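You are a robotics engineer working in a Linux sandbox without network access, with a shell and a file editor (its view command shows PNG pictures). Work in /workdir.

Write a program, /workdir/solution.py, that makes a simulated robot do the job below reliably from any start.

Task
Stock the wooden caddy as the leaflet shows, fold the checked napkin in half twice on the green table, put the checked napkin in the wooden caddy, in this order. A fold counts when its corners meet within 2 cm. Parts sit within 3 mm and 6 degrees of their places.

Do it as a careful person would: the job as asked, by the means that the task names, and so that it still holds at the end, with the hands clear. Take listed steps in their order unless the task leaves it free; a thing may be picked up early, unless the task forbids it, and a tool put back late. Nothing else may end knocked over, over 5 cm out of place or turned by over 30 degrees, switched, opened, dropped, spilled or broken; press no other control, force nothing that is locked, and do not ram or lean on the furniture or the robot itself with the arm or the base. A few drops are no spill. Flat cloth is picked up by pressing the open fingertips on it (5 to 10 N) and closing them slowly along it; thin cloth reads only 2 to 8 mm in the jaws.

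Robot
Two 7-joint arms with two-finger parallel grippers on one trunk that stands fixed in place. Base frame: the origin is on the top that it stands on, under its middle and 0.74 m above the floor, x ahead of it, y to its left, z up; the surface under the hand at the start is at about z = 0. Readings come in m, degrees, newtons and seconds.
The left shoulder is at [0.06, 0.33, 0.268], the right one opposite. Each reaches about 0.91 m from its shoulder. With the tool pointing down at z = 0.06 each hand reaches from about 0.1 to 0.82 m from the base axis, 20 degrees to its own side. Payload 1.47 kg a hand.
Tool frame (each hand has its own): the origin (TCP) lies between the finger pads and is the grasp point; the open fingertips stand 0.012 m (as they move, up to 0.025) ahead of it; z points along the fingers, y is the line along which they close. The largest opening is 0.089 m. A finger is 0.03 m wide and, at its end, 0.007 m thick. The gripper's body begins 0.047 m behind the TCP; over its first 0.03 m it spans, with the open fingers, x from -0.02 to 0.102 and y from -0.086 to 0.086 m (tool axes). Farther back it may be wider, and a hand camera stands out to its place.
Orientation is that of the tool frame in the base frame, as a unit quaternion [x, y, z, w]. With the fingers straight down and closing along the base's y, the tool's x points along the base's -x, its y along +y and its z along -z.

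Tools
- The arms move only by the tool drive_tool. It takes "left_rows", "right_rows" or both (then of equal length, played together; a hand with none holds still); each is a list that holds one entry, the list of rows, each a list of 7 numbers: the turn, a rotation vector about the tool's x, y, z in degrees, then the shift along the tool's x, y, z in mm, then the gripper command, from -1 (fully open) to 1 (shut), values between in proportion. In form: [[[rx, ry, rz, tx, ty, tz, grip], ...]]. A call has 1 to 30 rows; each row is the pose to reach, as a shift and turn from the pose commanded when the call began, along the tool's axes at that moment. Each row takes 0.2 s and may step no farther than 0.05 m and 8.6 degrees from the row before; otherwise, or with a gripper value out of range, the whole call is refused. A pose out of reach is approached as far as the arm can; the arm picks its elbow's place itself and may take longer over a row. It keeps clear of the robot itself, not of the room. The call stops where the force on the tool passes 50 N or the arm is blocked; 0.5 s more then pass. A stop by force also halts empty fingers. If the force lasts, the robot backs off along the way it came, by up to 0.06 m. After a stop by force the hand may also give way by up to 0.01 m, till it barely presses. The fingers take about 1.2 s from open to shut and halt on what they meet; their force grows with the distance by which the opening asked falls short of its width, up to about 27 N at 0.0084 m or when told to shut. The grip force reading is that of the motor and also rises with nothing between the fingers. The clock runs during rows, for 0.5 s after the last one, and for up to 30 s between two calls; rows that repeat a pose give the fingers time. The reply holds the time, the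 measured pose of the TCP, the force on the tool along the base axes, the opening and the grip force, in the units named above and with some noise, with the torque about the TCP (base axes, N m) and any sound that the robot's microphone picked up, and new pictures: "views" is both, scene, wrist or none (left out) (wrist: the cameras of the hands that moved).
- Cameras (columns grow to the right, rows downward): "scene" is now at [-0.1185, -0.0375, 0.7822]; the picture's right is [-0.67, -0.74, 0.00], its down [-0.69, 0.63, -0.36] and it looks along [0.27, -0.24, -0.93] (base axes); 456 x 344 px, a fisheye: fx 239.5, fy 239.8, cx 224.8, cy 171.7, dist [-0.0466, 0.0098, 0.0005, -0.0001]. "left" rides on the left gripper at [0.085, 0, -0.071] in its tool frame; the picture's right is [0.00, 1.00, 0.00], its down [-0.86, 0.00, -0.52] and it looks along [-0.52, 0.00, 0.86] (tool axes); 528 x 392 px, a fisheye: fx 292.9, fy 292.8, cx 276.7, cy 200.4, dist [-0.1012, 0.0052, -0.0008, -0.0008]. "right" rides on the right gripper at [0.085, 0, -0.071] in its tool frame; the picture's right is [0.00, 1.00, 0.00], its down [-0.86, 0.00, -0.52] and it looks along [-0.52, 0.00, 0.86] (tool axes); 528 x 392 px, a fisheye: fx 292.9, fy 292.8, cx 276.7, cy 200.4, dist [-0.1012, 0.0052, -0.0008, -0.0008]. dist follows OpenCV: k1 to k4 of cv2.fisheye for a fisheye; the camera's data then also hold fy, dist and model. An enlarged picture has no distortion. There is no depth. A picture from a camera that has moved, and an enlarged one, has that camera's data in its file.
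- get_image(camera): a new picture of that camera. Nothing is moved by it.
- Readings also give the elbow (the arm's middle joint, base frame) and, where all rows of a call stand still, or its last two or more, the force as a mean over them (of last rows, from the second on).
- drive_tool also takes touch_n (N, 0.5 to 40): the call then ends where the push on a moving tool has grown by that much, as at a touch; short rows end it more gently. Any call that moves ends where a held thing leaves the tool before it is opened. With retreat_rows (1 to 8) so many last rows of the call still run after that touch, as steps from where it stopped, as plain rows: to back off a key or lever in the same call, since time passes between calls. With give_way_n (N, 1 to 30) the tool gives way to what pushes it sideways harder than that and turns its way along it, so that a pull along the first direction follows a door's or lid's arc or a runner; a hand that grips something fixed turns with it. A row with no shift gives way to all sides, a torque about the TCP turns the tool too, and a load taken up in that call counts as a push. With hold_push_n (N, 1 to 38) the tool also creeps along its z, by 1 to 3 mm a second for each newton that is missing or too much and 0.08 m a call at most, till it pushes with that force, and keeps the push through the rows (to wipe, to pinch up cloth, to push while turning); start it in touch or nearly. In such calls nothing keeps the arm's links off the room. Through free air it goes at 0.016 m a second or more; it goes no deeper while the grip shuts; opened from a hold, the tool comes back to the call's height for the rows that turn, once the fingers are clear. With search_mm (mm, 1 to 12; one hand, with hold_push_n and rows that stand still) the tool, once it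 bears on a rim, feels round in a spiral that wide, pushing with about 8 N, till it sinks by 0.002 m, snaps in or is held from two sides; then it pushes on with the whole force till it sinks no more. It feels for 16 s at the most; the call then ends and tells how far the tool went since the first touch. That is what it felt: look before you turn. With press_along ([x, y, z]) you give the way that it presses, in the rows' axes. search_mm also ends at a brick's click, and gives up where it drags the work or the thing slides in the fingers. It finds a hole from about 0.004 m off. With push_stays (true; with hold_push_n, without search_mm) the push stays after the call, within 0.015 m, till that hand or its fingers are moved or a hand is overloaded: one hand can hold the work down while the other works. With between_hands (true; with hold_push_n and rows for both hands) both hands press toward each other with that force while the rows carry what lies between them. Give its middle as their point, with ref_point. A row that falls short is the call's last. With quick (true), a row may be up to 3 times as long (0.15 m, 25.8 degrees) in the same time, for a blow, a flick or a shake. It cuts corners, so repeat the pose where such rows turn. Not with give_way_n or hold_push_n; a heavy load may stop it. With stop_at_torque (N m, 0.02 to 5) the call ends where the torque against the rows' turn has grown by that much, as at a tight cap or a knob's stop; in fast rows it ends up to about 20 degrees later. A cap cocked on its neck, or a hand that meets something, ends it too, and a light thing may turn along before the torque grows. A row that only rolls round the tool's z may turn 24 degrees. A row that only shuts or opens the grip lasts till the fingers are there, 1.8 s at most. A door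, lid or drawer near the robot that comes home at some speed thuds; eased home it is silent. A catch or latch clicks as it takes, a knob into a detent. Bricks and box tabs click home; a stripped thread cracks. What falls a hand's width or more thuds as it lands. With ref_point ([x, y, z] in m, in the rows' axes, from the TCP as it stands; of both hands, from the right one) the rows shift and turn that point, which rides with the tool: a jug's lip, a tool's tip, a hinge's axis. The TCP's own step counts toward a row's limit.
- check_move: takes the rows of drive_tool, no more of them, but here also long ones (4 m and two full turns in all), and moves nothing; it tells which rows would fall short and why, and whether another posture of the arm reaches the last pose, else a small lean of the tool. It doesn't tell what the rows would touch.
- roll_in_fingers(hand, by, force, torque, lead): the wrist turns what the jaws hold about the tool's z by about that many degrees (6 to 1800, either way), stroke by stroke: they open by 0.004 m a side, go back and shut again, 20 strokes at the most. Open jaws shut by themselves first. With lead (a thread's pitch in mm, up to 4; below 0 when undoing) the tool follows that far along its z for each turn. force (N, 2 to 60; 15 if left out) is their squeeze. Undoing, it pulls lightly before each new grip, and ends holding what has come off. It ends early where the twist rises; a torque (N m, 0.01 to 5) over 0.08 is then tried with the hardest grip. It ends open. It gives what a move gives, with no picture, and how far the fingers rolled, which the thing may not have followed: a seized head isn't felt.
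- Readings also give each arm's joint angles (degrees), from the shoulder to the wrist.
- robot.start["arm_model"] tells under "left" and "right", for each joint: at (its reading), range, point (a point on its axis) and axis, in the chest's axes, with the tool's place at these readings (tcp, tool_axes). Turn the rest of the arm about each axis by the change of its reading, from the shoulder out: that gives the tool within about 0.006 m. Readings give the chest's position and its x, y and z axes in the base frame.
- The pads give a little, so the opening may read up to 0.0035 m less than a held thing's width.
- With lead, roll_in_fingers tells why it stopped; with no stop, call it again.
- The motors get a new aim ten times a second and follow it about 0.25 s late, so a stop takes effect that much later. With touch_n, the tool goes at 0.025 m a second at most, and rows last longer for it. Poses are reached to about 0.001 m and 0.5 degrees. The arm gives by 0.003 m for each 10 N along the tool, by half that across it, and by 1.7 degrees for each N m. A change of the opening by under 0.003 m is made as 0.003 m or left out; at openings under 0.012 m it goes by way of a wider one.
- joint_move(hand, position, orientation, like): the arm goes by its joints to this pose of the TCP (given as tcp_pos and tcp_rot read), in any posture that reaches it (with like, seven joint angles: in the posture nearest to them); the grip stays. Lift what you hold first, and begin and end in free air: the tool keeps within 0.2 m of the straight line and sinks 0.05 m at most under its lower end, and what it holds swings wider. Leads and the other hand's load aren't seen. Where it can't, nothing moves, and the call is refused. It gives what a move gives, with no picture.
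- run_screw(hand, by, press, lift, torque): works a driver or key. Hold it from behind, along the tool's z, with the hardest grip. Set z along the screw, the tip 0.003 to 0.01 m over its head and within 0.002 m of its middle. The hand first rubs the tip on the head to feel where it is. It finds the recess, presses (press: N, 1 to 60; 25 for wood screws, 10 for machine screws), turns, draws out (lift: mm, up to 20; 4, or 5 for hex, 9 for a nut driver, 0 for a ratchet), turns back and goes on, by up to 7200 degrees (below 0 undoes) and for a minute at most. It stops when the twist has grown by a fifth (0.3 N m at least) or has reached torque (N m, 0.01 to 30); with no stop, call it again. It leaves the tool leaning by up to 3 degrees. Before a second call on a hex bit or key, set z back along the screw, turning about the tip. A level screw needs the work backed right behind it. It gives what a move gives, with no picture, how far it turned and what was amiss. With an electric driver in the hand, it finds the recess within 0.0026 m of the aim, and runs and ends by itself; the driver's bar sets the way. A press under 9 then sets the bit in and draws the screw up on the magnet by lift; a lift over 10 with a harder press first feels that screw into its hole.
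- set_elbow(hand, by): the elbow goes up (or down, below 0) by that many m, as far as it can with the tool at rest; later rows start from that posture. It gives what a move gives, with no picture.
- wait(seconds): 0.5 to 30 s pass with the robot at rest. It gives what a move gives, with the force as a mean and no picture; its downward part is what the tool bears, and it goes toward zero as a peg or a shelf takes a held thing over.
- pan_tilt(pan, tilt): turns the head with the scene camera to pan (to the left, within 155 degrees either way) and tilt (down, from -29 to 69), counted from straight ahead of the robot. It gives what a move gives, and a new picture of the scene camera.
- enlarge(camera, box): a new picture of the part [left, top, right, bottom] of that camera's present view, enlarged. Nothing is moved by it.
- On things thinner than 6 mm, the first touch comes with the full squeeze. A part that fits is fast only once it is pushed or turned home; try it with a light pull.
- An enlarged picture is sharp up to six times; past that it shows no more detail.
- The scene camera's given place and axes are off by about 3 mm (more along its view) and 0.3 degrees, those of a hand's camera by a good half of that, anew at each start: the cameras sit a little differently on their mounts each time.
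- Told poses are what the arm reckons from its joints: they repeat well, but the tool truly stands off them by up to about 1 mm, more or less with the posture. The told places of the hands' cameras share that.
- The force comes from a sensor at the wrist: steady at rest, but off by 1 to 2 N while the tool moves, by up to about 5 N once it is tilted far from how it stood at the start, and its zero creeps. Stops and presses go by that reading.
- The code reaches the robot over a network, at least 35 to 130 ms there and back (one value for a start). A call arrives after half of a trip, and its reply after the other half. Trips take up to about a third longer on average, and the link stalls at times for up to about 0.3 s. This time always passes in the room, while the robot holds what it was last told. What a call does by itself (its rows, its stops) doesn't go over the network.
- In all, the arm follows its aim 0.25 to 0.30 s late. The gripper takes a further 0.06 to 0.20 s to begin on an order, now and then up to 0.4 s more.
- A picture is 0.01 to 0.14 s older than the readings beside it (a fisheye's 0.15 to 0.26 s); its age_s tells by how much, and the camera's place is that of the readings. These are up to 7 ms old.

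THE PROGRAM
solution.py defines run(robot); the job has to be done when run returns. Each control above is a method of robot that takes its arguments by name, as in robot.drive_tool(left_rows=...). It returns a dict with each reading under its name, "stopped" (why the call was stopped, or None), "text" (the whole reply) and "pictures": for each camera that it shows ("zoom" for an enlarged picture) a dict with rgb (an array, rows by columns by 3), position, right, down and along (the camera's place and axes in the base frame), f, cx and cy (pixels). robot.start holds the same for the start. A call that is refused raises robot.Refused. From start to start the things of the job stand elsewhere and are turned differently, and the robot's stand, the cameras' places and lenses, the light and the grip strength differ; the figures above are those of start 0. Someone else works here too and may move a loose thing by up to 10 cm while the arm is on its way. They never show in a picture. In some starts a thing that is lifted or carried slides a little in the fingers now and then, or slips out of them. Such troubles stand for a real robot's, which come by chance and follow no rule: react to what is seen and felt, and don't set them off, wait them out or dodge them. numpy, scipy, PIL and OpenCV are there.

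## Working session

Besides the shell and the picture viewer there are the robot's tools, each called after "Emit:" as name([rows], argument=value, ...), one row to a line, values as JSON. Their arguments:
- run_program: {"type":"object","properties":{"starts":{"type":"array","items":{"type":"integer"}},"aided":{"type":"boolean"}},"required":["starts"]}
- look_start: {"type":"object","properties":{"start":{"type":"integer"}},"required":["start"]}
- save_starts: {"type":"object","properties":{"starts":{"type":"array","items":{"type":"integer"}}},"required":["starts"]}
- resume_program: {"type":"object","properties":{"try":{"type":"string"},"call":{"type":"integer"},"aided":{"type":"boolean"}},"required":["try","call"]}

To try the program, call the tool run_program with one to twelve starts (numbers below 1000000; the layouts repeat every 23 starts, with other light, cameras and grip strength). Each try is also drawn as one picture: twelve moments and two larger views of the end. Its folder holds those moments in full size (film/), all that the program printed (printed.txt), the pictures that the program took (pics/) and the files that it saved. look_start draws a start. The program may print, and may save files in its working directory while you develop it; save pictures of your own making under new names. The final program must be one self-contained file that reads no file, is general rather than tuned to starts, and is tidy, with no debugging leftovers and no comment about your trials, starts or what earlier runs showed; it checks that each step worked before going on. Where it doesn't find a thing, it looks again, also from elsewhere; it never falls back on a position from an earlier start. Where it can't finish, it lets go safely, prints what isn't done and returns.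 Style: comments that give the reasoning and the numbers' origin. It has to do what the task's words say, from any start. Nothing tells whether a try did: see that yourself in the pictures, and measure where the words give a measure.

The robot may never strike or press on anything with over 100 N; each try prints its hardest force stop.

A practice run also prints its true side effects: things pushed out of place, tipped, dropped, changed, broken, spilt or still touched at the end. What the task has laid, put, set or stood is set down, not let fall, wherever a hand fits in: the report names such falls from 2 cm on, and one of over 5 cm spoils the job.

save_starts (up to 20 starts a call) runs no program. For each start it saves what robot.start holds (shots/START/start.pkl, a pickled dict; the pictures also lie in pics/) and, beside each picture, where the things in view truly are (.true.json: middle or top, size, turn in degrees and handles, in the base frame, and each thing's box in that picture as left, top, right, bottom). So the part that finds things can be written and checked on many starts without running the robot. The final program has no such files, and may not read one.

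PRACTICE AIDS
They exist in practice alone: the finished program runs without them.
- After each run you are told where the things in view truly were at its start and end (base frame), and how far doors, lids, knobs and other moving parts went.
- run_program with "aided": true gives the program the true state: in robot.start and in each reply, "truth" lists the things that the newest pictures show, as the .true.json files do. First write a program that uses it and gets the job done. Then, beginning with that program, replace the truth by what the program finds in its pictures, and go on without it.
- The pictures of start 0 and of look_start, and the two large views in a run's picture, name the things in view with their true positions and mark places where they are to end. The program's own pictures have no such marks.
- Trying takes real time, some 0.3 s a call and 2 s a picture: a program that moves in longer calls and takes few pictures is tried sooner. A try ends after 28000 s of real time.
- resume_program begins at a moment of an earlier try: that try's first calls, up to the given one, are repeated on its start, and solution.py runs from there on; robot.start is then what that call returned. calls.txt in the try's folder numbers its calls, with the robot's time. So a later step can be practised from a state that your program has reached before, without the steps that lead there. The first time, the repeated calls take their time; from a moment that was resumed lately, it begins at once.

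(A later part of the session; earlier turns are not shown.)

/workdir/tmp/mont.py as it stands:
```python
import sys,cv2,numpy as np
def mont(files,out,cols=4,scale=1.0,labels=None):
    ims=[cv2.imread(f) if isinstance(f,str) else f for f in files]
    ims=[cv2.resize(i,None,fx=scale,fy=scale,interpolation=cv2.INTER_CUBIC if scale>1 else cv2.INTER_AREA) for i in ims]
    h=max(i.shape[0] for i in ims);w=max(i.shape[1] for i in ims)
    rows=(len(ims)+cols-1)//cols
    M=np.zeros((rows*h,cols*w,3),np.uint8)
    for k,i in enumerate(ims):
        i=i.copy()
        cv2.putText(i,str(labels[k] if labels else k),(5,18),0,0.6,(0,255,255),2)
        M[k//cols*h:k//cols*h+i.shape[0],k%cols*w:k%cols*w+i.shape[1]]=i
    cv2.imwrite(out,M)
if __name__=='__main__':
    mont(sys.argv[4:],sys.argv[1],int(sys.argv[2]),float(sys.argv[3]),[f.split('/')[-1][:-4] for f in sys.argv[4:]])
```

```bash
cd /workdir && cat src/30_caddy.py src/40_bottles.py
```

```text
# ---------------------------------------------------------------------------
# The caddy: a row of seven holes in a block, and a tray beside it (measured on the thing)
# ---------------------------------------------------------------------------
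HOLES, PITCH, HOLE_RADIUS = 7, 0.040, 0.016
BLOCK_TOP, HOLE_FLOOR = 0.030, 0.008
TRAY_FROM_ROW = 0.161                       # middle of the tray's floor from the row of holes
TRAY_SIZE, TRAY_FLOOR, WALL = (0.270, 0.232), 0.006, 0.01
WOOD = np.array([0.36, -0.29])              # its colour, as a tone


class Caddy:
    """Pose of the caddy: `middle` of the row of holes, and `along` the row from the first hole to the last.

    Seen from the tray, the first hole is on the left; so the tray lies to the right of `along`."""

    def __init__(self, middle, along):
        self.middle, self.along = at(middle, BLOCK_TOP), unit(at(along))
        self.front = -left_of(self.along)
        self.tray = at(self.middle + TRAY_FROM_ROW * self.front, TRAY_FLOOR)

    def hole(self, number):
        return self.middle + (number - (HOLES - 1) / 2) * PITCH * self.along

    def fitted(self, centres):
        """The pose that fits the measured holes {number: centre}; fewer than three leave its turn as it is."""
        numbers, points = np.array(list(centres)), np.array(list(centres.values()))
        along = self.along if len(centres) < 3 else unit((numbers - numbers.mean()) @ points)
        return Caddy(points.mean(0) - (numbers.mean() - (HOLES - 1) / 2) * PITCH * along, along)


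def woodness(tones):
    return np.exp(-np.sum((tones[..., :2] - WOOD) ** 2, -1) / 0.22 ** 2)


def search_caddy(view, grid, first=0, roughly=None):
    """Looks over the grid for the row of holes that are still empty, from number `first` on.

    A hole is a dark disc ringed by wood. `roughly` is the row's direction to within 60 degrees."""
    tones = view.sample(grid.points)
    wood = np.nan_to_num(woodness(tones)).astype(np.float32)
    light = np.nan_to_num(tones[..., 2], nan=-1)
    count = int(0.022 / grid.cell)
    radius = grid.cell * np.hypot(*np.mgrid[-count:count + 1, -count:count + 1])

    def mean(image, inner, outer):
        kernel = ((radius >= inner) & (radius < outer)).astype(np.float32)
        return cv2.filter2D(image, -1, kernel / kernel.sum())

    dark = np.clip((mean(light, 0.017, 0.022) - mean(light, 0, 0.014)) * mean(wood, 0.017, 0.022), 0, 0.5)
    dark = dark + 1e-3 * cv2.GaussianBlur(dark, (0, 0), 3)          # no ties on the clipped tops
    peaks = np.argwhere((dark == cv2.dilate(dark, np.ones((9, 9)))) & (dark > 0.12))[:, ::-1]

    def read(image, points):
        index = np.clip(np.rint(grid.index(points)).astype(int), 0, np.array(image.shape[::-1]) - 1)
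        return image[index[..., 1], index[..., 0]]

    def woody(caddy):
        return read(wood, caddy.tray + lattice(span(caddy.along, 0.12, 9), span(caddy.front, 0.1, 7))).mean()

    best, found = 0.1, None
    turns = range(0, 360) if roughly is None else heading(roughly) + np.array(sorted(range(-60, 61), key=abs))
    for peak in grid.point(peaks):
        for along in map(way, turns):
            caddy = Caddy(peak + ((HOLES - 1) / 2 - first) * PITCH * along, along)
            darkness = read(dark, caddy.hole(np.arange(first, HOLES)[:, None]))
            # The weakest hole counts most: a row taken one hole off has one on bare wood.
            score = min(darkness.min() * 2, darkness.mean())
            # The row looks the same from either end; the tray's side is the one with more wood.
            if score > best and woody(caddy) > max(0.3, woody(Caddy(caddy.middle, -along))):
                best, found = score, caddy
    return found


def measure_holes(view, caddy, first=0):
    """Centres {number: point} of the empty holes that show clearly within half a pitch of where they should be."""
    radial = np.array([way(angle) for angle in np.arange(0, 360, 7.5)])

    def snap(centres, reach):
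        outlines = []
        for centre in centres:
            rim = centre + HOLE_RADIUS * radial
            normals = across(view, rim, -left_of(radial))
            outlines.append((edge_profiles(view, rim, normals, 1.5 * reach, lambda step: np.tanh(step[..., 2] / 0.6)),
                             normals))
        return best_shift(outlines, level_shifts(reach, 39))

    # Only steep views count: a slanting one turns an error in height into a level one.
    steep = [n for n in range(first, HOLES) if unit(view.eye - caddy.hole(n))[2] > 0.75]
    common = snap([caddy.hole(n) for n in steep], 0.019)[0] if steep else 0
    centres = {}
    for number in steep:
        centre = caddy.hole(number) + common
        shift, strength = snap([centre], 0.003)
        if strength > 0.35 and not np.isnan(view.sample(centre + shift + 1.2 * HOLE_RADIUS * radial)).any():
            centres[number] = centre + shift
    return centres


def fit_mount(sightings, caddy):
    """The hand camera's error on its mount, from the holes seen with the hand facing opposite ways.

    sightings: (view, centres). The error turns with the hand and the caddy doesn't, which parts them."""
    def misfit(guess):
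        mount, trial = guess[:6], Caddy(caddy.middle + [*guess[6:8], 0], way(heading(caddy.along) + guess[8]))
        pixels = [view.pixels([trial.hole(n) for n in centres], mount) - view.pixels(list(centres.values()))
                  for view, centres in sightings]
        # Weights: 0.3 px for a hole; the data sheet's 2 mm and 0.2 degrees for the mount.
        return np.r_[np.concatenate(pixels).ravel() / 0.3, mount[:3] / 0.002, mount[3:] / np.radians(0.2)]

    return least_squares(misfit, np.zeros(9), x_scale=[0.001] * 8 + [0.1]).x[:6]


# ---------------------------------------------------------------------------
# The bottles and shakers
# ---------------------------------------------------------------------------
RADIUS = 0.015
BOARD_TOP = 0.008
BODY_SPOTS = 15        # spots at which a body's tone is read: five heights by three sides
# Profiles as (height, radius), measured in a side view.
BOTTLE = 0.001 * np.array([(1.5, 14.6), (10, 15), (20, 15), (30, 15), (40, 15), (50, 15), (61, 15), (65, 14.2),
                           (71, 11.4), (77.5, 8.8), (85, 8.8), (92.7, 8.8)])
SHAKER = 0.001 * np.array([(1.5, 14.6), (10, 15), (20, 15), (30, 15), (40, 15), (50, 15), (61, 15), (65, 13.7),
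                           (71, 13.5), (75, 11.4), (78, 7.5)])


class Kind:
    """One of the things to stock, with its tone and by how much light and gloss change its colour."""

    def __init__(self, name, profile, tone, spread):
        self.name, self.profile, self.tone = name, profile, np.array(tone)
        self.spread = np.array([spread, spread, 0.55])

    def likeness(self, tones, parts=3):
        """0 to 1; with parts=2 brightness is left out."""
        return np.nan_to_num(np.exp(-np.sum(((tones - self.tone) / self.spread)[..., :parts] ** 2, -1)))


# The leaflet's steps, which fill the holes from left to right as the caddy's labels say too.
LEAFLET = [Kind("salt", SHAKER, (0.09, 0.06, 0.3), 0.12), Kind("pepper", SHAKER, (0.08, 0.11, -0.95), 0.16),
           Kind("hot sauce", BOTTLE, (0.9, -0.02, 0.0), 0.35), Kind("mild sauce", BOTTLE, (-0.26, -0.35, -0.3), 0.25),
           Kind("smoky sauce", BOTTLE, (0.59, -0.4, 0.27), 0.25), Kind("ranch", BOTTLE, (-0.17, 0.39, -0.15), 0.22),
           Kind("lime juice", BOTTLE, (0.18, -0.85, 0.1), 0.4)]


def silhouette(view, profile, foot, axis=UP):
    """Points of a bottle's outline with their normals, and spots on its near side, then on its top."""
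    eye = view.eye - foot
    height = eye @ axis
    far = np.linalg.norm(eye - height * axis) + 1e-9
    near = unit(eye - height * axis + 1e-9 * view.axes[0])
    side = np.cross(axis, near)
    # Candidates lie on the profile's circles, among them where the sight grazes the body.
    graze = np.arccos(min(RADIUS / far, 0.9))
    turn = np.r_[np.linspace(-graze, graze, 9)[:-1], np.linspace(graze, 2 * np.pi - graze, 11)[:-1]]
    radial = np.tile(np.outer(np.cos(turn), near) + np.outer(np.sin(turn), side), (len(profile), 1))
    levels, radii = np.repeat(profile, len(turn), 0).T
    points = radii[:, None] * radial + levels[:, None] * axis
    # One is on the outline if the line of sight through it cuts none of the circles.
    rays = points - eye
    cuts = eye + rays[:, None] * ((profile[:, 0] - height) / (levels[:, None] - height + 1e-9))[..., None]
    off_axis = np.linalg.norm(cuts - profile[:, :1] * axis, axis=-1)
    normals = across(view, foot + points, np.cross(axis, radial))
    normals *= np.sign(np.sum(normals * radial, 1))[:, None]
    clear = off_axis > profile[:, 1] - 0.0002
    keep = clear.all(1)
    if profile is SHAKER:                   # the seam under the steel top is its plainest line
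        keep |= (levels == SHAKER[7, 0]) & clear[:, 8:].all(1)
    body = lattice(np.linspace(0.008, 0.056, 5)[:, None] * axis,
                   [RADIUS * (np.cos(a) * near + np.sin(a) * side) for a in (-0.6, 0, 0.6)])
    top = lattice([profile[-1, 0] * axis], span(near, 0.007, 5), span(side, 0.007, 5))
    return foot + points[keep], normals[keep], foot + np.r_[body, top]


def step_size(step):
    """0 to 1 for a step in tone; shading changes brightness more readily than colour."""
    return np.tanh(np.linalg.norm(step * [1, 1, 0.6], axis=-1) / 0.25)


def rate(view, kinds, points, normals, body):
    """For poses on the leading axes: how well an outline of each kind's colour stands out there."""
    inside, outside = (view.sample(points + side * 0.003 * normals) for side in (-1, 1))
    edges = np.nan_to_num(step_size(inside - outside)).mean(-1)
    shown = view.sample(body)
    tone = np.median(shown[..., :BODY_SPOTS, :], -2)
    # The shakers have little colour to go by, but their steel tops glint.
    glint = np.clip(np.nan_to_num(shown[..., BODY_SPOTS:, 2]).max(-1) / 0.7, 0.4, 1)
    return np.stack([edges * np.sqrt(kind.likeness(tone)) * kind.likeness(inside, 2).mean(-1)
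                     * (glint if kind.profile is SHAKER else 1) for kind in kinds])


def search_bottles(view, kinds, around, reach):
    """The best place {kind: (foot, rating)} for each kind, standing within reach of a point.

    The outline depends only on the distance from under the camera, so it is made once a ring."""
    below, places, ratings = at(view.eye, BOARD_TOP), [], []
    for far in np.arange(max(0.005, apart(around, below) - reach), apart(around, below) + reach, 0.003):
        turns = Rot.from_euler("z", np.arange(0, 2 * np.pi, 0.003 / far)).as_matrix()
        turns = turns[np.linalg.norm((below + turns[:, :, 0] * far - around)[:, :2], axis=1) < reach]
        rating = np.zeros((len(kinds), len(turns)))
        for profile in (BOTTLE, SHAKER):
            alike = [i for i, kind in enumerate(kinds) if kind.profile is profile]
            if alike and len(turns):
                points, normals, body = silhouette(view, profile, below + [far, 0, 0])
                points, normals, body = (part @ turns.transpose(0, 2, 1)
                                         for part in (points - below, normals, body - below))
                rating[alike] = rate(view, [kinds[i] for i in alike], below + points, normals, below + body)
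        places.append(below + turns[:, :, 0] * far)
        ratings.append(rating)
    places, ratings = np.concatenate(places), np.concatenate(ratings, 1)
    return {kind: (places[np.argmax(rating)], rating.max()) for kind, rating in zip(kinds, ratings)}


def snap_bottle(views, kind, foot):
    """Lays a standing bottle's outline on the edges in views from above and aslant; returns its foot.

    The two directions together tell the height, which is that of one of the surfaces it can stand on."""
    fits = []
    for height, odds in ((0.0, 1.0), (BOARD_TOP, 1.15), (BLOCK_TOP, 1.0)):    # in doubt it is still on the board
        spot = at(foot, height)
        for reach in (0.007, 0.0012):
            parts = []
            for view in views:
                points, normals, _ = silhouette(view, kind.profile, spot)
                parts.append((edge_profiles(view, points, normals, 1.5 * reach, step_size), normals))
            shift, strength = best_shift(parts, level_shifts(reach, 17))
            spot = spot + shift
        fits.append((odds * strength, spot))
    return max(fits, key=lambda fit: fit[0])[1]


def held_foot(view, kind, tcp, rot):
    """Where the held bottle's foot is, in tool axes. A bottle that slides goes down and may lean sideways."""
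    sideways, fingers = rot.apply([[0, 1, 0], [0, 0, 1]])
    fits = []
    for depth in np.arange(0.048, 0.1, 0.001):
        points, normals, _ = silhouette(view, kind.profile, tcp + depth * fingers, -fingers)
        level = depth - (points - tcp) @ fingers
        # The foot and the top show; between them the fingers hide the outline.
        foot, top = level < 0.015, (level > 0.063) & (np.abs(normals @ fingers) > 0.3)
        (shift, foot_score), (_, top_score) = (
            best_shift([(edge_profiles(view, points[part], normals[part], 0.004, step_size), normals[part])],
                       span(sideways, 0.003, 13)) for part in (foot, top))
        colour = kind.likeness(view.sample(points[foot] + shift - 0.004 * normals[foot])).mean()
        fits.append((foot_score * np.sqrt(colour) + top_score, shift @ sideways, depth))
    return np.array([0, *max(fits)[1:]])
```

```bash
cd /workdir && cat src/50_stock.py src/90_run.py dev/aid.py dev/log.py dev/e4.py dev/full.py; ls; cat tmp/w.py tmp/n.py tmp/s.py tmp/g.py
```

```text
class Workplace:
    """What the steps share: the arms, the cameras and where the caddy was last seen."""

    # Out of the head camera's way and over free table, clear of the leaflet's height (0.265 m) on the right.
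    PARK = {"left": np.array([0.36, 0.30, 0.24]), "right": np.array([0.42, -0.36, 0.34])}
    HEAD_POSES = [(0, 69), (-50, 60), (50, 60), (-100, 60), (100, 60)]      # the first covers both arms' reach

    def __init__(self, robot):
        self.rig = Rig(robot)
        self.mount = {hand: np.zeros(6) for hand in HANDS}
        self.caddy = None

    def look(self, hand):
        return View(self.rig.call("get_image", camera=hand)["pictures"][hand]).remount(self.mount[hand])

    def look_with_head(self, pan, tilt):
        self.rig.call("pan_tilt", pan=pan, tilt=tilt)
        self.rig.call("wait", seconds=0.5)                  # pictures lag, and the head has to be at rest
        return View(self.rig.call("get_image", camera="scene")["pictures"]["scene"])

    def unfold_arms(self):
        """From any posture into the elbow-up one. A joint move may sag by 5 cm, so it starts high."""
        self.rig.move({hand: [(at(self.rig.pos(hand), 0.38), self.rig.rot(hand))] for hand in HANDS})
        for hand in HANDS:
            self.rig.swing(hand, at(self.PARK[hand], 0.38), way(180))

    def park(self):
        """Straight up till the fingertips clear the bottles, then one arm after the other, away from each other."""
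        rig = self.rig
        rig.move({hand: [(at(rig.pos(hand), max(0.16, rig.pos(hand)[2])), rig.rot(hand))] for hand in HANDS})
        for hand in HANDS:
            rig.go(hand, self.PARK[hand], down(way(150)))

    def find_caddy(self, first=0):
        """Finds the caddy by its empty holes, to about a centimetre."""
        roughly = self.caddy and self.caddy.along
        reach = Grid([0.35, 0, BLOCK_TOP], (0.55, 0.8), 0.002)
        views = chain(map(self.look, HANDS[::-1] if self.caddy else ()),
                      (self.look_with_head(*pose) for pose in self.HEAD_POSES), map(self.look, HANDS))
        for view in views:
            caddy = search_caddy(view, reach, first, roughly)
            if caddy:
                self.caddy = caddy
                return
        raise Trouble("I can't find the caddy's holes")


class Stocker:
    """Puts the seven things in their holes with the hand on the caddy's side."""

    GRIP = 0.056           # TCP above the foot: the gripper's body then clears the 0.101 m tall neighbours
    HOVER = 0.16           # open fingertips pass over the bottles
    CARRY = 0.205          # a held bottle passes over them even after sliding by 4 cm
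    SURVEY = 0.28

    def __init__(self, place):
        self.place, self.rig = place, place.rig
        self.hand = "right" if place.caddy.middle[1] < 0 else "left"
        self.standing = {}                                  # kind: foot, of those not yet stocked

    @property
    def facing(self):
        """The camera then stands over the empty holes, and the fingers close across the row."""
        return -self.place.caddy.along

    def view_from(self, pos, facing=None, **options):
        self.rig.go(self.hand, pos, down(self.facing if facing is None else facing), rest=2, **options)
        return self.place.look(self.hand)

    def calibrate(self):
        """The holes leave 1 mm of play, less than the hand camera's error; so that is measured first."""
        place = self.place
        for _ in range(3):
            spot, sightings = at(place.caddy.middle, 0.22), []
            for facing in (-self.facing, self.facing):
                self.rig.swing(self.hand, at(spot, 0.28), facing)
                view = self.view_from(spot, facing)
                sightings.append((view, measure_holes(view, place.caddy)))
            if all(len(centres) >= 3 for _, centres in sightings):
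                place.mount[self.hand] = fit_mount(sightings, place.caddy)
                place.caddy = place.caddy.fitted({**sightings[0][1], **sightings[1][1]})
                return
            self.rig.go(self.hand, place.PARK[self.hand])
            place.find_caddy()
        raise Trouble("I can't see the caddy's holes from close by")

    def survey(self, kind, attempt):
        """Looks from above for all that is still to stock, around the caddy until `kind` shows."""
        caddy = self.place.caddy
        todo = LEAFLET[LEAFLET.index(kind):]
        spots = [caddy.tray + far * caddy.along + side * caddy.front
                 for far in (-0.2, -0.1, 0.05, 0.2) for side in (-0.04, 0.08)]
        for spot in np.roll(spots, -attempt, 0):
            if 0.25 < apart(spot, SHOULDER[self.hand]) < 0.7:
                self.rig.go(self.hand, at(self.rig.pos(self.hand), self.SURVEY))
                found = search_bottles(self.view_from(at(spot, self.SURVEY)), todo, spot, 0.24)
                self.standing = {each: foot for each, (foot, rating) in found.items() if rating > 0.25}
                if kind in self.standing:
                    return

    def grip_facing(self, kind):
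        """A turn of the hand at which the open fingers, 5 cm to each side with their links, have room."""
        foot = self.standing[kind]
        others = np.array([at(p - foot) for each, p in self.standing.items() if each is not kind] + [[1, 1, 0]])

        def room(facing):
            return np.hypot(others @ facing, np.maximum(np.abs(others @ left_of(facing)) - 0.045, 0)).min()

        facings = [way(heading(self.facing) + turn) for turn in (0, 20, -20, 40, -40, 60, -60, 80, -80, 100, -100)]
        return max((f for f in facings if abs(self.rig.wrist_angle(self.hand, foot, f)) < 165),
                   key=lambda facing: min(room(facing), 0.03))

    def locate(self, kind):
        """Ends with the open hand over the thing, just seen there; returns its foot."""
        for attempt in range(8):
            if kind not in self.standing:
                self.survey(kind, attempt)
                if kind not in self.standing:
                    break
            guess, facing = self.standing[kind], self.grip_facing(kind)
            over = at(guess, self.HOVER)
            views = [self.view_from(over + ahead * facing, facing, opening=0.055) for ahead in (0.06, 0)]
            foot, rating = search_bottles(views[1], [kind], guess, 0.04)[kind]
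            if rating < 0.28:
                del self.standing[kind]
                continue
            self.standing[kind] = foot = snap_bottle(views, kind, foot)
            if apart(foot, guess) < 0.012:                  # else it has been moved, maybe between the views
                return foot
        raise Trouble(f"I can't find the {kind.name} standing anywhere")

    def holds(self):
        """Body or, after a slide, shoulder."""
        return 0.014 < self.rig.width(self.hand) < 0.034

    def pick(self, kind):
        rig, hand = self.rig, self.hand
        foot = self.locate(kind)
        rig.go(hand, at(foot, self.HOVER - 0.02))
        rig.go(hand, foot + self.GRIP * UP, touch_n=6)
        if rig.pos(hand)[2] < foot[2] + self.GRIP + 0.004:  # nothing was in the fingers' way
            rig.stay(hand, opening=0)
            if self.holds() and not rig.go(hand, at(foot, self.CARRY)) and self.holds():
                return True
        self.withdraw()
        return False

    def withdraw(self):
        self.rig.stay(self.hand, opening=0.048)
        self.rig.go(self.hand, at(self.rig.pos(self.hand), max(self.HOVER, self.rig.pos(self.hand)[2])))

    def insert(self, kind, number):
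        """Sets the held thing down on the floor of its hole; False if it left the hand on the way."""
        place, rig, hand = self.place, self.rig, self.hand
        for _ in range(6):
            rig.go(hand, at(rig.pos(hand), self.CARRY))
            view = self.view_from(at(place.caddy.hole(number), self.CARRY))
            if not self.holds():
                return False
            centres = measure_holes(view, place.caddy, number)
            if number not in centres:
                rig.go(hand, at(place.caddy.middle, self.SURVEY), rest=2)
                place.find_caddy(number)
                continue
            place.caddy = place.caddy.fitted(centres)
            foot = held_foot(view, kind, rig.pos(hand), rig.rot(hand))
            rot = down(self.facing)
            seat = at(place.caddy.hole(number), HOLE_FLOOR) - rot.apply(foot)
            # The second, short move takes out what the first leaves over.
            rig.go(hand, at(seat, 0.14), rot)
            rig.go(hand, at(seat, 0.135), rot)
            rig.go(hand, seat - 0.007 * UP, rot, touch_n=5)
            halfway = seat[2] + (BLOCK_TOP - HOLE_FLOOR) / 2
            if self.holds() and rig.pos(hand)[2] > halfway:             # it stands on the rim
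                rig.stay(hand, 3, hold_push_n=5, search_mm=4)
            if self.holds() and rig.pos(hand)[2] < halfway:
                return True
        raise Trouble(f"the {kind.name} won't go into its hole")

    def stands_in_hole(self, kind, number):
        """From above, its top hides the hole's wooden floor, and the caddy is still where it was."""
        caddy = self.place.caddy
        hole = caddy.hole(number)
        view = self.view_from(at(hole, self.CARRY) + 0.05 * self.facing)
        top = view.sample(at(hole, HOLE_FLOOR + kind.profile[-1, 0]) + level_shifts(0.004, 5))
        block = view.sample(hole + lattice(span(caddy.front, 0.018, 2), span(caddy.along, 0.015, 2)))
        note('stands', woodness(top).mean(), woodness(block).mean(), len(measure_holes(view, caddy, number + 1)))  # DEV
        return woodness(top).mean() < 0.3 < woodness(block).mean() and (
            number == HOLES - 1 or number + 1 in measure_holes(view, caddy, number + 1))

    def stock(self, kind, number):
        for _ in range(6):
            if self.pick(kind):
                seated = self.insert(kind, number)
                self.withdraw()
                del self.standing[kind]
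                if seated and self.stands_in_hole(kind, number):
                    return
        raise Trouble(f"I can't get the {kind.name} into its hole")

    def put_down(self):
        """Stands a thing that is still in the hand on the tray's floor."""
        if self.holds() and self.rig.opening[self.hand] == 0:
            self.rig.move({self.hand: [(at(spot, self.CARRY), down(self.facing))
                                       for spot in (self.rig.pos(self.hand), self.place.caddy.tray)]})
            self.rig.go(self.hand, self.place.caddy.tray + (self.GRIP - 0.01) * UP, touch_n=5)
        self.withdraw()


def run(robot):
    place, worker = Workplace(robot), None
    todo = [f"stocking the {kind.name}" for kind in LEAFLET] + ["folding the napkin", "putting the napkin in the caddy"]
    try:
        place.unfold_arms()
        place.find_caddy()
        worker = Stocker(place)
        worker.calibrate()
        for number, kind in enumerate(LEAFLET):
            worker.stock(kind, number)
            todo.pop(0)
        worker = Folder(place)
        packet = worker.fold()
        todo.pop(0)
        worker.stow(packet)
        print("Done: the caddy is stocked, and the napkin lies in it, folded twice.")
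    except Trouble as trouble:
        print(f"I have to stop: {trouble}. Not done: {', '.join(todo)}.")
        if worker:
            with suppress(Trouble):
                worker.put_down()

def ab(a,b,z=0.0): return np.array([(b-a)*0.70711,(a+b)*0.70711,z])
def toab(p): p=np.array(p); return np.stack([(p[...,1]-p[...,0])*0.70711,(p[...,0]+p[...,1])*0.70711],-1)
UA=ab(1,0); UB=ab(0,1)
NAMES=['white shaker','black shaker','red sauce bottle','green sauce bottle','orange sauce bottle','ranch bottle','lime juice bottle']
def things(r):
    t=r.get('truth'); t=t.get('things',[]) if isinstance(t,dict) else t or []
    return {x['name']:x for x in t if 'centre' in x or 'own_corners' in x}
def mm(p): p=np.array(p); return np.round(1000*np.r_[toab(p),p[2:]],1).tolist()
NOTES=[]
def note(tag,*v): NOTES.append((tag,v))
TUNE={}
def T(k,d): return TUNE.get(k,d)
def stage(tag): pass
import pickle,traceback
import time; T0=time.time(); ELB=[]; LOG=[]; TR={}; RIG=[]; OUT=[]; TEXT=[]
_call=Rig.call
def call(s,tool,**kw):
    RIG[:]=[s]
    r=_call(s,tool,**kw); TR.update(things(r))
    TEXT.append((tool,{k:v for k,v in kw.items() if 'rows' not in k},[len(v[0]) for k,v in kw.items() if k.endswith('_rows')],r['text'],{h:(mm(s.pos(h)),s.read[h+'_joint angles'],s.width(h)) for h in HANDS}))
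    for c,p in (r.get('pictures') or {}).items(): LOG.append((c,p,things(r),{h:(s.pos(h),s.rot(h).as_quat()) for h in HANDS}))
    if 'leant' in r['text']: say(f'LEANT@{len(TEXT)}')
    if 'short by' in r['text']: say(f'short@{len(TEXT)}')
    if tool=='drive_tool' and 'hold_push_n' not in kw and min(np.linalg.norm(s.force(h)) for h in HANDS)>4.5: say(f'TOUCH@{len(TEXT)}')
    ELB.append((toab(r.get('right_elbow',[0,0,0]))[1],len(TEXT)))
    if 'search_mm' in kw: say('search')
    elif r.get('stopped') and 'touch_n' not in kw: say('STOP',r['stopped'][:70])
    return r
Rig.call=call
def say(*a): OUT.append(' '.join(map(str,a)))
def own(): return np.array(TR['checked napkin']['own_corners'])
def i3(v): return ','.join('%.0f'%x for x in v)
def err(p):
    if 'checked napkin' not in TR: return i3(mm(p)[:2])
    return p
def near(p):
    C=own(); k=np.argmin(np.linalg.norm(C-p,axis=1)); return f'{k}:{i3(mm(p-C[k])[:2])}'
def note(tag,*v):
    NOTES.append((tag,[vars(x) if hasattr(x,'__dict__') else x for x in v],len(LOG)))
    aided='checked napkin' in TR
    if tag=='pinch': say(f'{v[0][0]}w{v[1]*1000:.1f}[{i3(np.array(v[2])[::2]*1000)}:{v[3]*1000:.1f}]')
    elif tag=='width': say(f'D{v[0]*1000:.0f}')
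    elif tag=='corner': say(f'c{v[0][0]}({v[2]:.2f} {v[4]:.2f})')
    elif tag=='end': say(f'e{v[0][0]}({near(v[1]) if aided and v[0]=="right" else ""} {v[2]:.2f} {i3(v[3][:2])})')
    elif tag=='free': say(f'f({near(v[1]) if aided else ""} {v[2]:.2f} {i3(v[4][:2])})')
    elif tag=='top': say(f't({near(v[1]) if aided else ""} {v[2]:.2f} g{i3(mm(v[3])[:2])})')
    elif tag=='halves': say('H',i3(np.ravel(v[0])*1000))
    elif tag=='patch': say(f'P({i3(v[0].size*1000)} {v[0].filled:.2f})')
    elif tag=='mid': say('mid',i3(mm(v[1]-own()[2:].mean(0))[:2]) if aided else '')
    elif tag=='wood': say(f'W({i3(v[0].size*1000)})')
    elif tag in ('corners','stands'): pass
    else: say(tag,*v)
def stage(tag):
    if 'checked napkin' not in TR: return
    RIG[0].call('get_image',camera='scene'); C=own(); NOTES.append((tag,C,len(LOG)))
    g=max(np.linalg.norm(C[i]-C[j]) for i in range(4) for j in range(i))
    if tag=='laid' and C[:,2].max()>0.05 and np.linalg.norm(C[0]-C[3])>0.1: return
    if tag in ('pinched2','hung','laid2','over2'): say(f'\n {tag}',i3(mm(C[3]-C[0])),i3(mm(C[2]-C[1])),'J%.0f'%RIG[0].read['right_joint angles'][6],'|')
    elif tag in ('clasped','lifted'): say(tag[0].upper(),i3([1000*(C[k]-RIG[0].tip('right'))@UA for k in (3,0,2,1)]))
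    elif g>0.1: say(f'\n {tag}@{len(TEXT)} {i3(mm(C[3]-C[0])[:2])} {i3(mm(C[2]-C[1])[:2])} |')
    else: say(f'\n {tag}@{len(TEXT)} '+' '.join(i3(mm(C[k]-C[1])[:2]) for k in (2,3,0))+f' M{1000*g:.0f} |')
def finish():
    print(*OUT,'elb%.0f@%d'%(1000*min(ELB)[0],min(ELB)[1]),'real',round(time.time()-T0)); pickle.dump((LOG,NOTES),open('log.pkl','wb')); pickle.dump(TEXT,open('text.pkl','wb'))
def resumed(robot):
    w=Workplace(robot); w.rig.call('wait',seconds=0.5); w.rig.call('get_image',camera='scene'); LOG.clear()
    for h in HANDS: w.rig.opening[h]=0 if w.rig.width(h)<0.011 else w.rig.width(h)
    w.caddy=Caddy(ab(-0.5196,0.038),UA)
    return w,Folder(w)
def jaws(rig,hs=HANDS,r=75):
    for h in hs: rig.call('enlarge',camera=h,box=[277-r,235-r,277+r,235+r])
def run(robot):
    try:
        w=Workplace(robot); w.unfold_arms(); w.find_caddy(); s=Stocker(w); s.calibrate()
        v=int(abs(robot.start['left_tcp_pos'][0])*1e4+robot.start['pictures']['scene']['f']*100)%len(PARAM); TUNE.update(PARAM[v]); say(PARAM[v])
        f=Folder(w); f.stow(f.fold())
    except Trouble as e: say('TROUBLE',e)
    except Exception: say(traceback.format_exc()[-600:])
    finish()
_run=run
def run(robot):
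    try: _run(robot)
    except Exception: say(traceback.format_exc()[-600:])
    finish()
dev
mk.sh
mkp.sh
pics
runs
shots
solution.py
src
start0
tmp
# montage of the hand pictures of the newest (or given) run: w.py run cols scale [first last]
exec(open('tmp/l.py').read())
import os
r=sys.argv[1] if sys.argv[1]!='-' else sorted(os.listdir('runs'))[-1]
LOG,N=pickle.load(open(f'runs/{r}/log.pkl','rb')); a,b=(int(sys.argv[4]),int(sys.argv[5])) if len(sys.argv)>4 else (0,999)
idx=[i for i in range(len(LOG)) if LOG[i][0]!='scene'][a:b]
show([np.clip(LOG[i][1]['rgb']*1.3,0,255).astype(np.uint8) for i in idx],int(sys.argv[2]),float(sys.argv[3]),[f'{i} {LOG[i][0]} '+' '.join(t for t,v,k in N if k==i+1) for i in idx])
# n.py runs(comma, glob) tags(comma) cols scale [crop]: hand pictures tied to notes with these tags
exec(open('tmp/l.py').read())
ims=[];lab=[]
for pat in sys.argv[1].split(','):
  for d in sorted(glob.glob(f'runs/{pat}*')):
    LOG,N=pickle.load(open(d+'/log.pkl','rb'))
    seen=set()
    for t,v,k in N:
        if t in sys.argv[2].split(','):
            i=k-1
            while i>=0 and (LOG[i][0]=='scene' or (isinstance(v,list) and len(v) and isinstance(v[0],str) and v[0] in('left','right') and LOG[i][0]!=v[0])): i-=1
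            if i in seen: continue
            seen.add(i); im=np.clip(LOG[i][1]['rgb']*1.3,0,255).astype(np.uint8)
            if len(sys.argv)>5: x0,y0,x1,y1=map(int,sys.argv[5].split(',')); im=im[y0:y1,x0:x1]
            ims.append(im); lab.append(f'{d[-2:]} {i} {LOG[i][0][0]} {t}')
show(ims,int(sys.argv[3]),float(sys.argv[4]),lab)
# s.py runs tags cols scale crop cam [offset]: the last picture of that camera before each stage/note tag
exec(open('tmp/l.py').read())
ims=[];lab=[]
for pat in sys.argv[1].split(','):
  for d in sorted(glob.glob(f'runs/{pat}*')):
    LOG,N=pickle.load(open(d+'/log.pkl','rb'))
    for t,v,k in N:
      for spec in sys.argv[2].split(','):
        tag,cam=spec.split(':')
        if t==tag:
            i=k-1
            while i>=0 and LOG[i][0][0]!=cam: i-=1
            im=np.clip(LOG[i][1]['rgb']*1.4,0,255).astype(np.uint8)
            if len(sys.argv)>5: x0,y0,x1,y1=map(int,sys.argv[5].split(',')); im=im[y0:y1,x0:x1]
            ims.append(im); lab.append(f'{d[-2:]} {i} {cam} {t}')
show(ims,int(sys.argv[3]),float(sys.argv[4]),lab)
exec(open('tmp/l.py').read())
for d in sorted(sum((glob.glob(f'runs/{p}*') for p in sys.argv[1].split(',')),[])):
    LOG,N=pickle.load(open(d+'/log.pkl','rb')); out=[d[5:]]
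    W={v[0]:v[1] for t,v,k in N[::-1] if t=='pinch' and k<=[k for t,v,k in N if t=='width'][0]}
    def rel(k,h,c):
        _,_,th,H=LOG[k-1]; p,q=H[h]; R=Rot.from_quat(q); C=np.array(th['checked napkin']['own_corners'])
        return mm(C[c]-(p+R.apply([0,0,TIP])))
    for t,v,k in N:
        if t=='laid': out+=['L',np.round(rel(k,'left',3)),'%.1f'%(W['left']*1e3),'R',np.round(rel(k,'right',2)),'%.1f'%(W['right']*1e3)]
        if t=='fold1': out+=['->',np.round(mm(v[3]-v[0])[:2]),np.round(mm(v[2]-v[1])[:2])]
        if t=='laid2': out+=['| 3',np.round(rel(k,'right',3)),'0',np.round(rel(k,'right',0))]
    print(*out)
```

```bash
cd /workdir && cat tmp/l.py; ls runs | tail -12; for d in runs/081*; do echo $d; cat $d/printed.txt; done | head -120
```

```text
import pickle,glob,sys,cv2,numpy as np
sys.path.insert(0,'/workdir/tmp')
from mont import mont
np.set_printoptions(precision=2,suppress=True,linewidth=170)
def src(*names):
    return ''.join(open(f).read() for f in sorted(glob.glob('/workdir/src/*.py')))+open('/workdir/dev/aid.py').read()
exec(src())
def logs(pat='runs/02[45]_*'):
    return {f.split('/')[1]:pickle.load(open(f,'rb')) for f in sorted(glob.glob(pat+'/log.pkl'))}
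def show(ims,cols=4,scale=1.0,labels=None,out='tmp/a.png'): mont([np.ascontiguousarray(i[...,::-1]) if i.ndim==3 else cv2.cvtColor(i,cv2.COLOR_GRAY2BGR) for i in ims],out,cols,scale,labels)
import json
def load(f):
    c=json.load(open(f[:-4]+'.json')); c['rgb']=cv2.imread(f)[...,::-1].copy(); return c
def get(l,tag,i=0): return [x for x in l if x[0]==tag][i]
079_start57
080_start57
081_start81
081_start82
081_start83
081_start84
081_start85
081_start86
081_start87
081_start88
081_start89
081_start90
runs/081_start81
{'attempts': 1, 'asides': (0.015, 0.045, 0.03, 0)} cr(0.31 0.77) cr(0.20 0.41) cl(0.24 0.71) lw2.5[9,2:1.0] rw2.5[4:1.3] D288 f(0:3,8 0.36 10,7) f(1:1,3 0.28 8,0) 
 fold1@66 -1,4 -3,-4 | t(3:3,0 0.51 g-2,7) t(2:2,1 0.38 g-0,8) P(344,170 0.93) el( 0.15 7,1) er(0:-0,-1 0.16 -2,-0) lw3.6[22,4:1.0] rw3.2[-6,-8:1.7] over 0.00 
 pinched2 1,-6,-5 -3,-3,0 J-156 | 
 hung 1,-6,-5 -19,-36,19 J-149 | el( 0.14 -1,2) er(2:-1,-0 0.17 -16,-13) t(2:-1,20 0.55 g16,-7) stray 13.3 
 laid2 1,-6,-5 -28,-54,4 J-161 | 
 hung 1,-8,-5 -17,-37,19 J-146 | el( 0.14 -2,1) er(2:-0,2 0.18 -18,-18) t(2:-0,21 0.47 g18,-1) stray 13.2 
 laid2 1,-7,-5 -32,-59,3 J-155 | 
 hung 0,-7,-5 -8,-38,21 J-144 | el( 0.15 -5,-1) er(1:-0,2 0.17 10,39) t(1:-2,1 0.39 g-8,-38) stray 19.2 
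 laid2 1,-6,-5 -32,-59,3 J-156 | 
 hung 1,-6,-5 2,-43,21 J-144 | el( 0.15 -5,1) er(2:-1,2 0.19 -20,-18) t(2:0,22 0.45 g19,-2) stray 15.0 
 laid2 1,-6,-5 -32,-60,3 J-156 | 
 hung 1,-6,-5 -13,-40,21 J-144 | el( 0.15 -7,5) er(2:-2,1 0.19 -21,-16) t(2:-1,20 0.45 g20,-3) stray 14.1 
 laid2 1,-6,-5 -32,-60,3 J-155 | 
 fold2@130 -32,-60 -26,-44 -42,-43 M68 | t(0:-8,-0 0.34 g17,-4) W(291,315) tray [-1.4, -3.0, 0.0] -0.4 P(184,190 0.85) rw6.5[4:2.5] 
 pinched@145 -31,-65 -24,-47 -39,-49 M72 | 
 tray@150 -23,-63 -23,-47 -38,-50 M67 | W(290,315) tray [-0.7, -0.1, 0.0] -0.0 room [8.6, 3.2, 6.0] [35. 11.] [0.181 0.192] elb-313@58 real 681
runs/081_start82
{'attempts': 1, 'asides': (0.015, 0.045, 0.03, 0)} cr(0.27 0.81) cr(0.08 0.37) cl(0.19 0.60) lw2.3[3:1.3] rw2.0[10,-4:1.0] D286 f(0:2,-1 0.38 -0,-9) f(1:-1,2 0.27 -2,1) 
 fold1@75 0,7 -4,1 | t(0:3,-2 0.65 g-3,8) t(2:4,23 0.45 g-3,-20) AFRESH the corners don't meet TROUBLE the corners don't meet elb-333@67 real 307
runs/081_start83
{'attempts': 1, 'asides': (0.015, 0.045, 0.03, 0)} cr(0.30 0.65) cr(0.18 0.31) cl(0.26 0.71) lw2.3[14,-2:0.9] rw2.3[0:1.3] D284 f(0:-1,2 0.40 6,-4) f(1:1,1 0.25 8,-1) 
 fold1@65 -2,1 -6,-1 | t(3:0,-2 0.54 g-2,7) t(2:3,-2 0.57 g1,7) P(345,167 0.94) el( 0.15 5,1) er(0:3,-2 0.14 5,-1) lw4.4[19,1,1:1.1] rw5.2[-8,-17,-0:2.2] over 0.00 
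 pinched2 0,-1,2 -5,-2,0 J-157 | 
 hung 1,-1,2 -6,-4,2 J-150 | el( 0.31 9,-23) er(2:2,-2 0.31 -8,-11) t(1:-1,-0 0.37 g4,-7) stray 12.9 
 laid2 1,-1,2 -6,-16,3 J-160 | 
 hung 1,-1,2 -3,-4,2 J-144 | el( 0.26 4,-18) er(1:4,-3 0.26 1,4) t(1:0,-0 0.38 g3,-7) stray 11.0 
 laid2 0,-1,2 -6,-11,-1 J-156 | 
 hung 1,-1,2 -3,-3,1 J-143 | el( 0.25 2,-16) er(1:4,-1 0.21 -0,6) t(1:0,0 0.36 g4,-8) stray 8.9 
 laid2 1,-1,2 -4,-8,-1 J-156 | 
 fold2@114 -4,-8 1,-8 2,-6 M9 | t(0:2,-2 0.41 g-5,4) W(290,314) tray [-0.7, -1.5, 0.0] 0.1 P(170,175 0.89) rw5.2[11:2.5] 
 pinched@129 -4,-8 1,-7 2,-6 M9 | 
 tray@134 4,-5 -1,-6 -2,-5 M6 | W(290,313) tray [0.7, -0.1, 0.0] 0.0 room [5.1, 2.1, 6.0] [45. 26.] [0.166 0.171] elb-320@57 real 651
runs/081_start84
{'attempts': 1, 'asides': (0.015, 0.045, 0.03, 0)} cr(0.32 0.77) cr(0.21 0.42) cl(0.24 0.71) lw2.3[3:1.3] rw2.1[-6:1.3] D281 f(0:-3,3 0.38 1,-2) f(1:1,-0 0.27 6,1) 
 fold1@64 -2,6 -3,4 | t(0:-8,-6 0.47 g4,13) t(1:3,-4 0.71 g-3,7) P(348,168 0.92) el( 0.13 0,5) er(0:4,-4 0.15 2,0) lw3.7[5,2:1.7] rw3.9[-14,-4:2.1] over 0.00 
 pinched2 0,1,2 -4,5,0 J-158 | 
 hung 1,2,2 -10,7,0 J-149 | el( 0.28 -3,-11) er(1:5,-3 0.20 3,7) t(1:1,-1 0.38 g1,-9) stray 8.8 
 laid2 1,2,1 -6,-8,-1 J-161 | 
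 hung 0,1,2 -12,8,-1 J-144 | el( 0.25 -4,-7) er(1:4,-1 0.17 0,8) t(1:1,-1 0.38 g2,-9) stray 5.8 
 laid2 0,1,1 -4,-4,-1 J-156 | 
 fold2@104 -5,-5 -4,-6 -1,-6 M8 | t(0:4,-2 0.43 g-2,3) W(290,314) tray [-1.1, -1.9, 0.0] 0.2 P(171,174 0.91) rw6.9[8:2.5] 
 pinched@119 -6,-4 -4,-5 -1,-6 M7 | 
 tray@124 -1,-1 -1,-4 -2,-6 M7 | W(290,313) tray [0.2, -0.6, 0.0] -0.0 room [-1.1, 3.6, 6.0] [51. 24.] [0.157 0.174] elb-325@56 real 603
runs/081_start85
{'attempts': 1} cr(0.25 0.72) cr(0.22 0.39) cl(0.20 0.53) lw2.4[12,-4:0.9] rw2.0[2:1.3] D289 f(0:2,2 0.35 6,0) f(1:0,0 0.25 4,-0) 
 fold1@66 -1,-1 -4,1 | t(0:1,1 0.44 g-0,4) t(2:3,24 0.22 g-1,-20) P(347,168 0.95) el( 0.11 11,-0) er(3:2,-3 0.18 4,-2) lw4.4[7:1.7] rw4.0[0:1.7] over 0.00 
 pinched2 1,-1,2 -4,4,0 J-155 | 
 hung 1,-2,2 -12,-1,1 J-147 | el( 0.19 3,-17) er(1:3,-1 0.21 1,-0) t(1:-1,0 0.30 g3,-1) stray 9.5 
 laid2 0,-1,2 -4,-10,-1 J-160 | 
 hung 1,-1,3 -11,2,0 J-143 | el( 0.20 0,-17) er(1:2,-1 0.18 -3,-0) t(1:-2,-1 0.29 g7,-0) stray 7.6 
 laid2 1,-2,2 -5,-8,-1 J-156 | 
 hung 1,-2,2 -7,1,0 J-142 | el( 0.20 2,-16) er(1:3,-0 0.16 -1,-0) t(1:-1,-0 0.30 g5,0) stray 6.6 
 laid2 0,-1,2 -4,-6,-1 J-156 | 
 fold2@113 -5,-6 1,-5 -1,-5 M8 | t(3:1,-0 0.37 g-4,2) W(293,315) tray [0.7, -0.1, 0.0] 0.6 P(170,178 0.94) rw4.8[0:2.5] 
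 pinched@128 -4,-6 1,-4 0,-4 M7 | 
 tray@133 0,-3 -4,-4 -4,-5 M6 | W(293,315) tray [-0.7, -0.1, 0.0] 0.0 room [3.8, 7.4, 6.0] [47. 21.] [0.165 0.17 ] elb-331@58 real 611
runs/081_start86
{'attempts': 1} cr(0.34 0.78) cr(0.18 0.45) cl(0.20 0.54) lw2.4[22,-4:0.6] rw2.0[17,-2:0.8] D287 f(0:4,-2 0.33 -18,-0) f(1:-2,-48 1.38 19,31) f(0:4,-2 0.29 -19,7) f(1:-3,-46 1.40 18,35) f(0:4,-2 0.31 -13,9) f(1:-4,-53 1.47 26,29) f(0:4,-1 0.26 -14,3) f(1:2,-49 1.21 35,30) AFRESH the napkin doesn't hang flat from the fingers TROUBLE the napkin doesn't hang flat from the fingers elb-331@72 real 456
runs/081_start87
{'attempts': 1, 'asides': (0.015, 0.045, 0.03, 0)} cr(0.33 0.77) cr(0.21 0.39) cl(0.24 0.63) lw2.4[2:1.3] rw2.4[-3:1.3] D287 f(0:3,0 0.35 7,2) f(1:-1,2 0.28 4,5) 
 fold1@64 -1,0 -3,-1 | t(0:2,-0 0.45 g-1,6) t(2:2,-1 0.56 g-2,6) P(344,167 0.93) el( 0.15 8,-2) er(0:2,-2 0.15 4,-3) lw4.1[7,16,4,-9,-5:1.5] rw4.3[-19,3,14,12,-5:1.5] over 0.00 
 pinched2 0,-1,2 -3,-1,0 J-158 | 
 hung 1,-2,2 -6,-7,2 J-151 | el( 0.31 -0,-20) er(1:4,-1 0.25 -1,-2) t(1:-1,1 0.42 g6,0) stray 8.6 
 laid2 1,-2,2 -5,-11,-2 J-161 | 
 hung 0,-1,3 -8,-4,1 J-146 | el( 0.31 -0,-19) er(1:4,0 0.22 -1,-0) t(1:-0,1 0.41 g5,-1) stray 9.3 
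 laid2 1,-2,2 -5,-9,-2 J-156 | 
 hung 1,-2,2 -7,-4,1 J-145 | el( 0.28 4,-17) er(1:4,-0 0.21 2,2) t(1:-1,1 0.41 g3,-3) stray 8.1 
 laid2 1,-2,3 -5,-9,-2 J-157 | 
 fold2@115 -6,-8 -1,-8 -2,-6 M10 | t(3:2,2 0.45 g-3,3) W(290,313) tray [0.7, -1.5, 0.0] 0.2 P(171,176 0.90) rw4.8[-3:2.5] 
 pinched@130 -6,-8 -1,-8 -2,-6 M10 | 
 tray@135 3,-4 -2,-5 -4,-5 M6 | W(290,314) tray [-0.7, 1.3, 0.0] 0.0 room [1.8, 2.5, 6.0] [49. 25.] [0.166 0.171] elb-317@56 real 674
runs/081_start88
{'attempts': 1} cr(0.32 0.73) cr(0.23 0.40) cl(0.25 0.69) lw2.4[18,1:0.8] rw2.4[-15,12,13,14,-21,-7:1.2] D282 f(0:-1,2 0.39 5,-2) f(1:2,2 0.25 9,-2) 
 fold1@70 -0,4 -5,4 | t(0:0,1 0.60 g-5,6) t(1:1,-2 0.68 g-3,6) P(350,168 0.92) el( 0.15 6,2) er(0:2,-1 0.18 2,-0) lw3.5[18,16,-7:0.7] rw4.0[-4,-4,4:1.7] over 0.00 
 pinched2 1,-1,1 -5,1,0 J-158 | 
 hung 1,-1,1 -14,-1,1 J-149 | el( 0.29 -5,-16) er(1:5,-1 0.24 -2,3) t(1:1,0 0.40 g6,-4) stray 9.8 
 laid2 0,0,2 -6,-10,-1 J-161 | 
 hung 1,-1,1 -14,1,1 J-146 | el( 0.29 -4,-14) er(1:4,-0 0.18 -2,2) t(1:0,-0 0.38 g6,-2) stray 6.3 
 laid2 -1,-1,1 -5,-6,-1 J-156 | 
 fold2@111 -5,-6 1,-6 1,-7 M8 | t(3:4,-1 0.48 g-5,3) W(290,314) tray [0.1, -1.3, 0.0] 0.3 P(170,175 0.90) rw4.8[14,9:2.1] 
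 pinched@127 -5,-6 1,-4 1,-6 M8 | 
 tray@132 0,-3 -2,-4 -1,-6 M6 | W(291,313) tray [-0.4, -0.5, 0.0] 0.1 room [8.4, 7.1, 6.0] [45. 21.] [0.166 0.171] elb-316@62 real 609
runs/081_start89
{'attempts': 1, 'asides': (0.015, 0.045, 0.03, 0)} cr(0.30 0.76) cr(0.20 0.43) cl(0.23 0.62) lw2.4[29,-13,-18,6:1.3] rw2.0[-2:1.3] D289 f(0:3,1 0.31 -10,3) f(1:2,1 0.35 -11,32) f(0:3,1 0.30 -10,1) f(1:2,2 0.37 -11,29) f(0:3,1 0.31 -9,2) f(1:2,2 0.39 -11,31) f(0:4,1 0.28 -9,-1) f(1:3,1 0.36 -10,26) AFRESH the napkin doesn't hang flat from the fingers TROUBLE the napkin doesn't hang flat from the fingers elb-323@66 real 458
runs/081_start90
{'attempts': 1, 'asides': (0.015, 0.045, 0.03, 0)} cr(0.29 0.77) cr(0.39 0.39) cl(0.19 0.60) lw2.4[21,-6:0.7] rw2.0[-1:1.3] D285 f(0:-1,1 0.41 -15,2) f(1:45,-22 1.29 39,23) f(0:-1,1 0.41 -17,3) f(1:2,-9 0.72 -8,35) f(0:-1,1 0.42 -17,-1) f(1:2,-4 0.32 -10,36) f(0:-1,0 0.42 -14,-0) f(1:2,-4 0.36 -8,35) AFRESH the napkin doesn't hang flat from the fingers TROUBLE the napkin doesn't hang flat from the fingers elb-327@76 real 482
```

```bash
cd /workdir && python3 tmp/n.py 081 top 6 0.6 && echo ok
```

```text
ok
```

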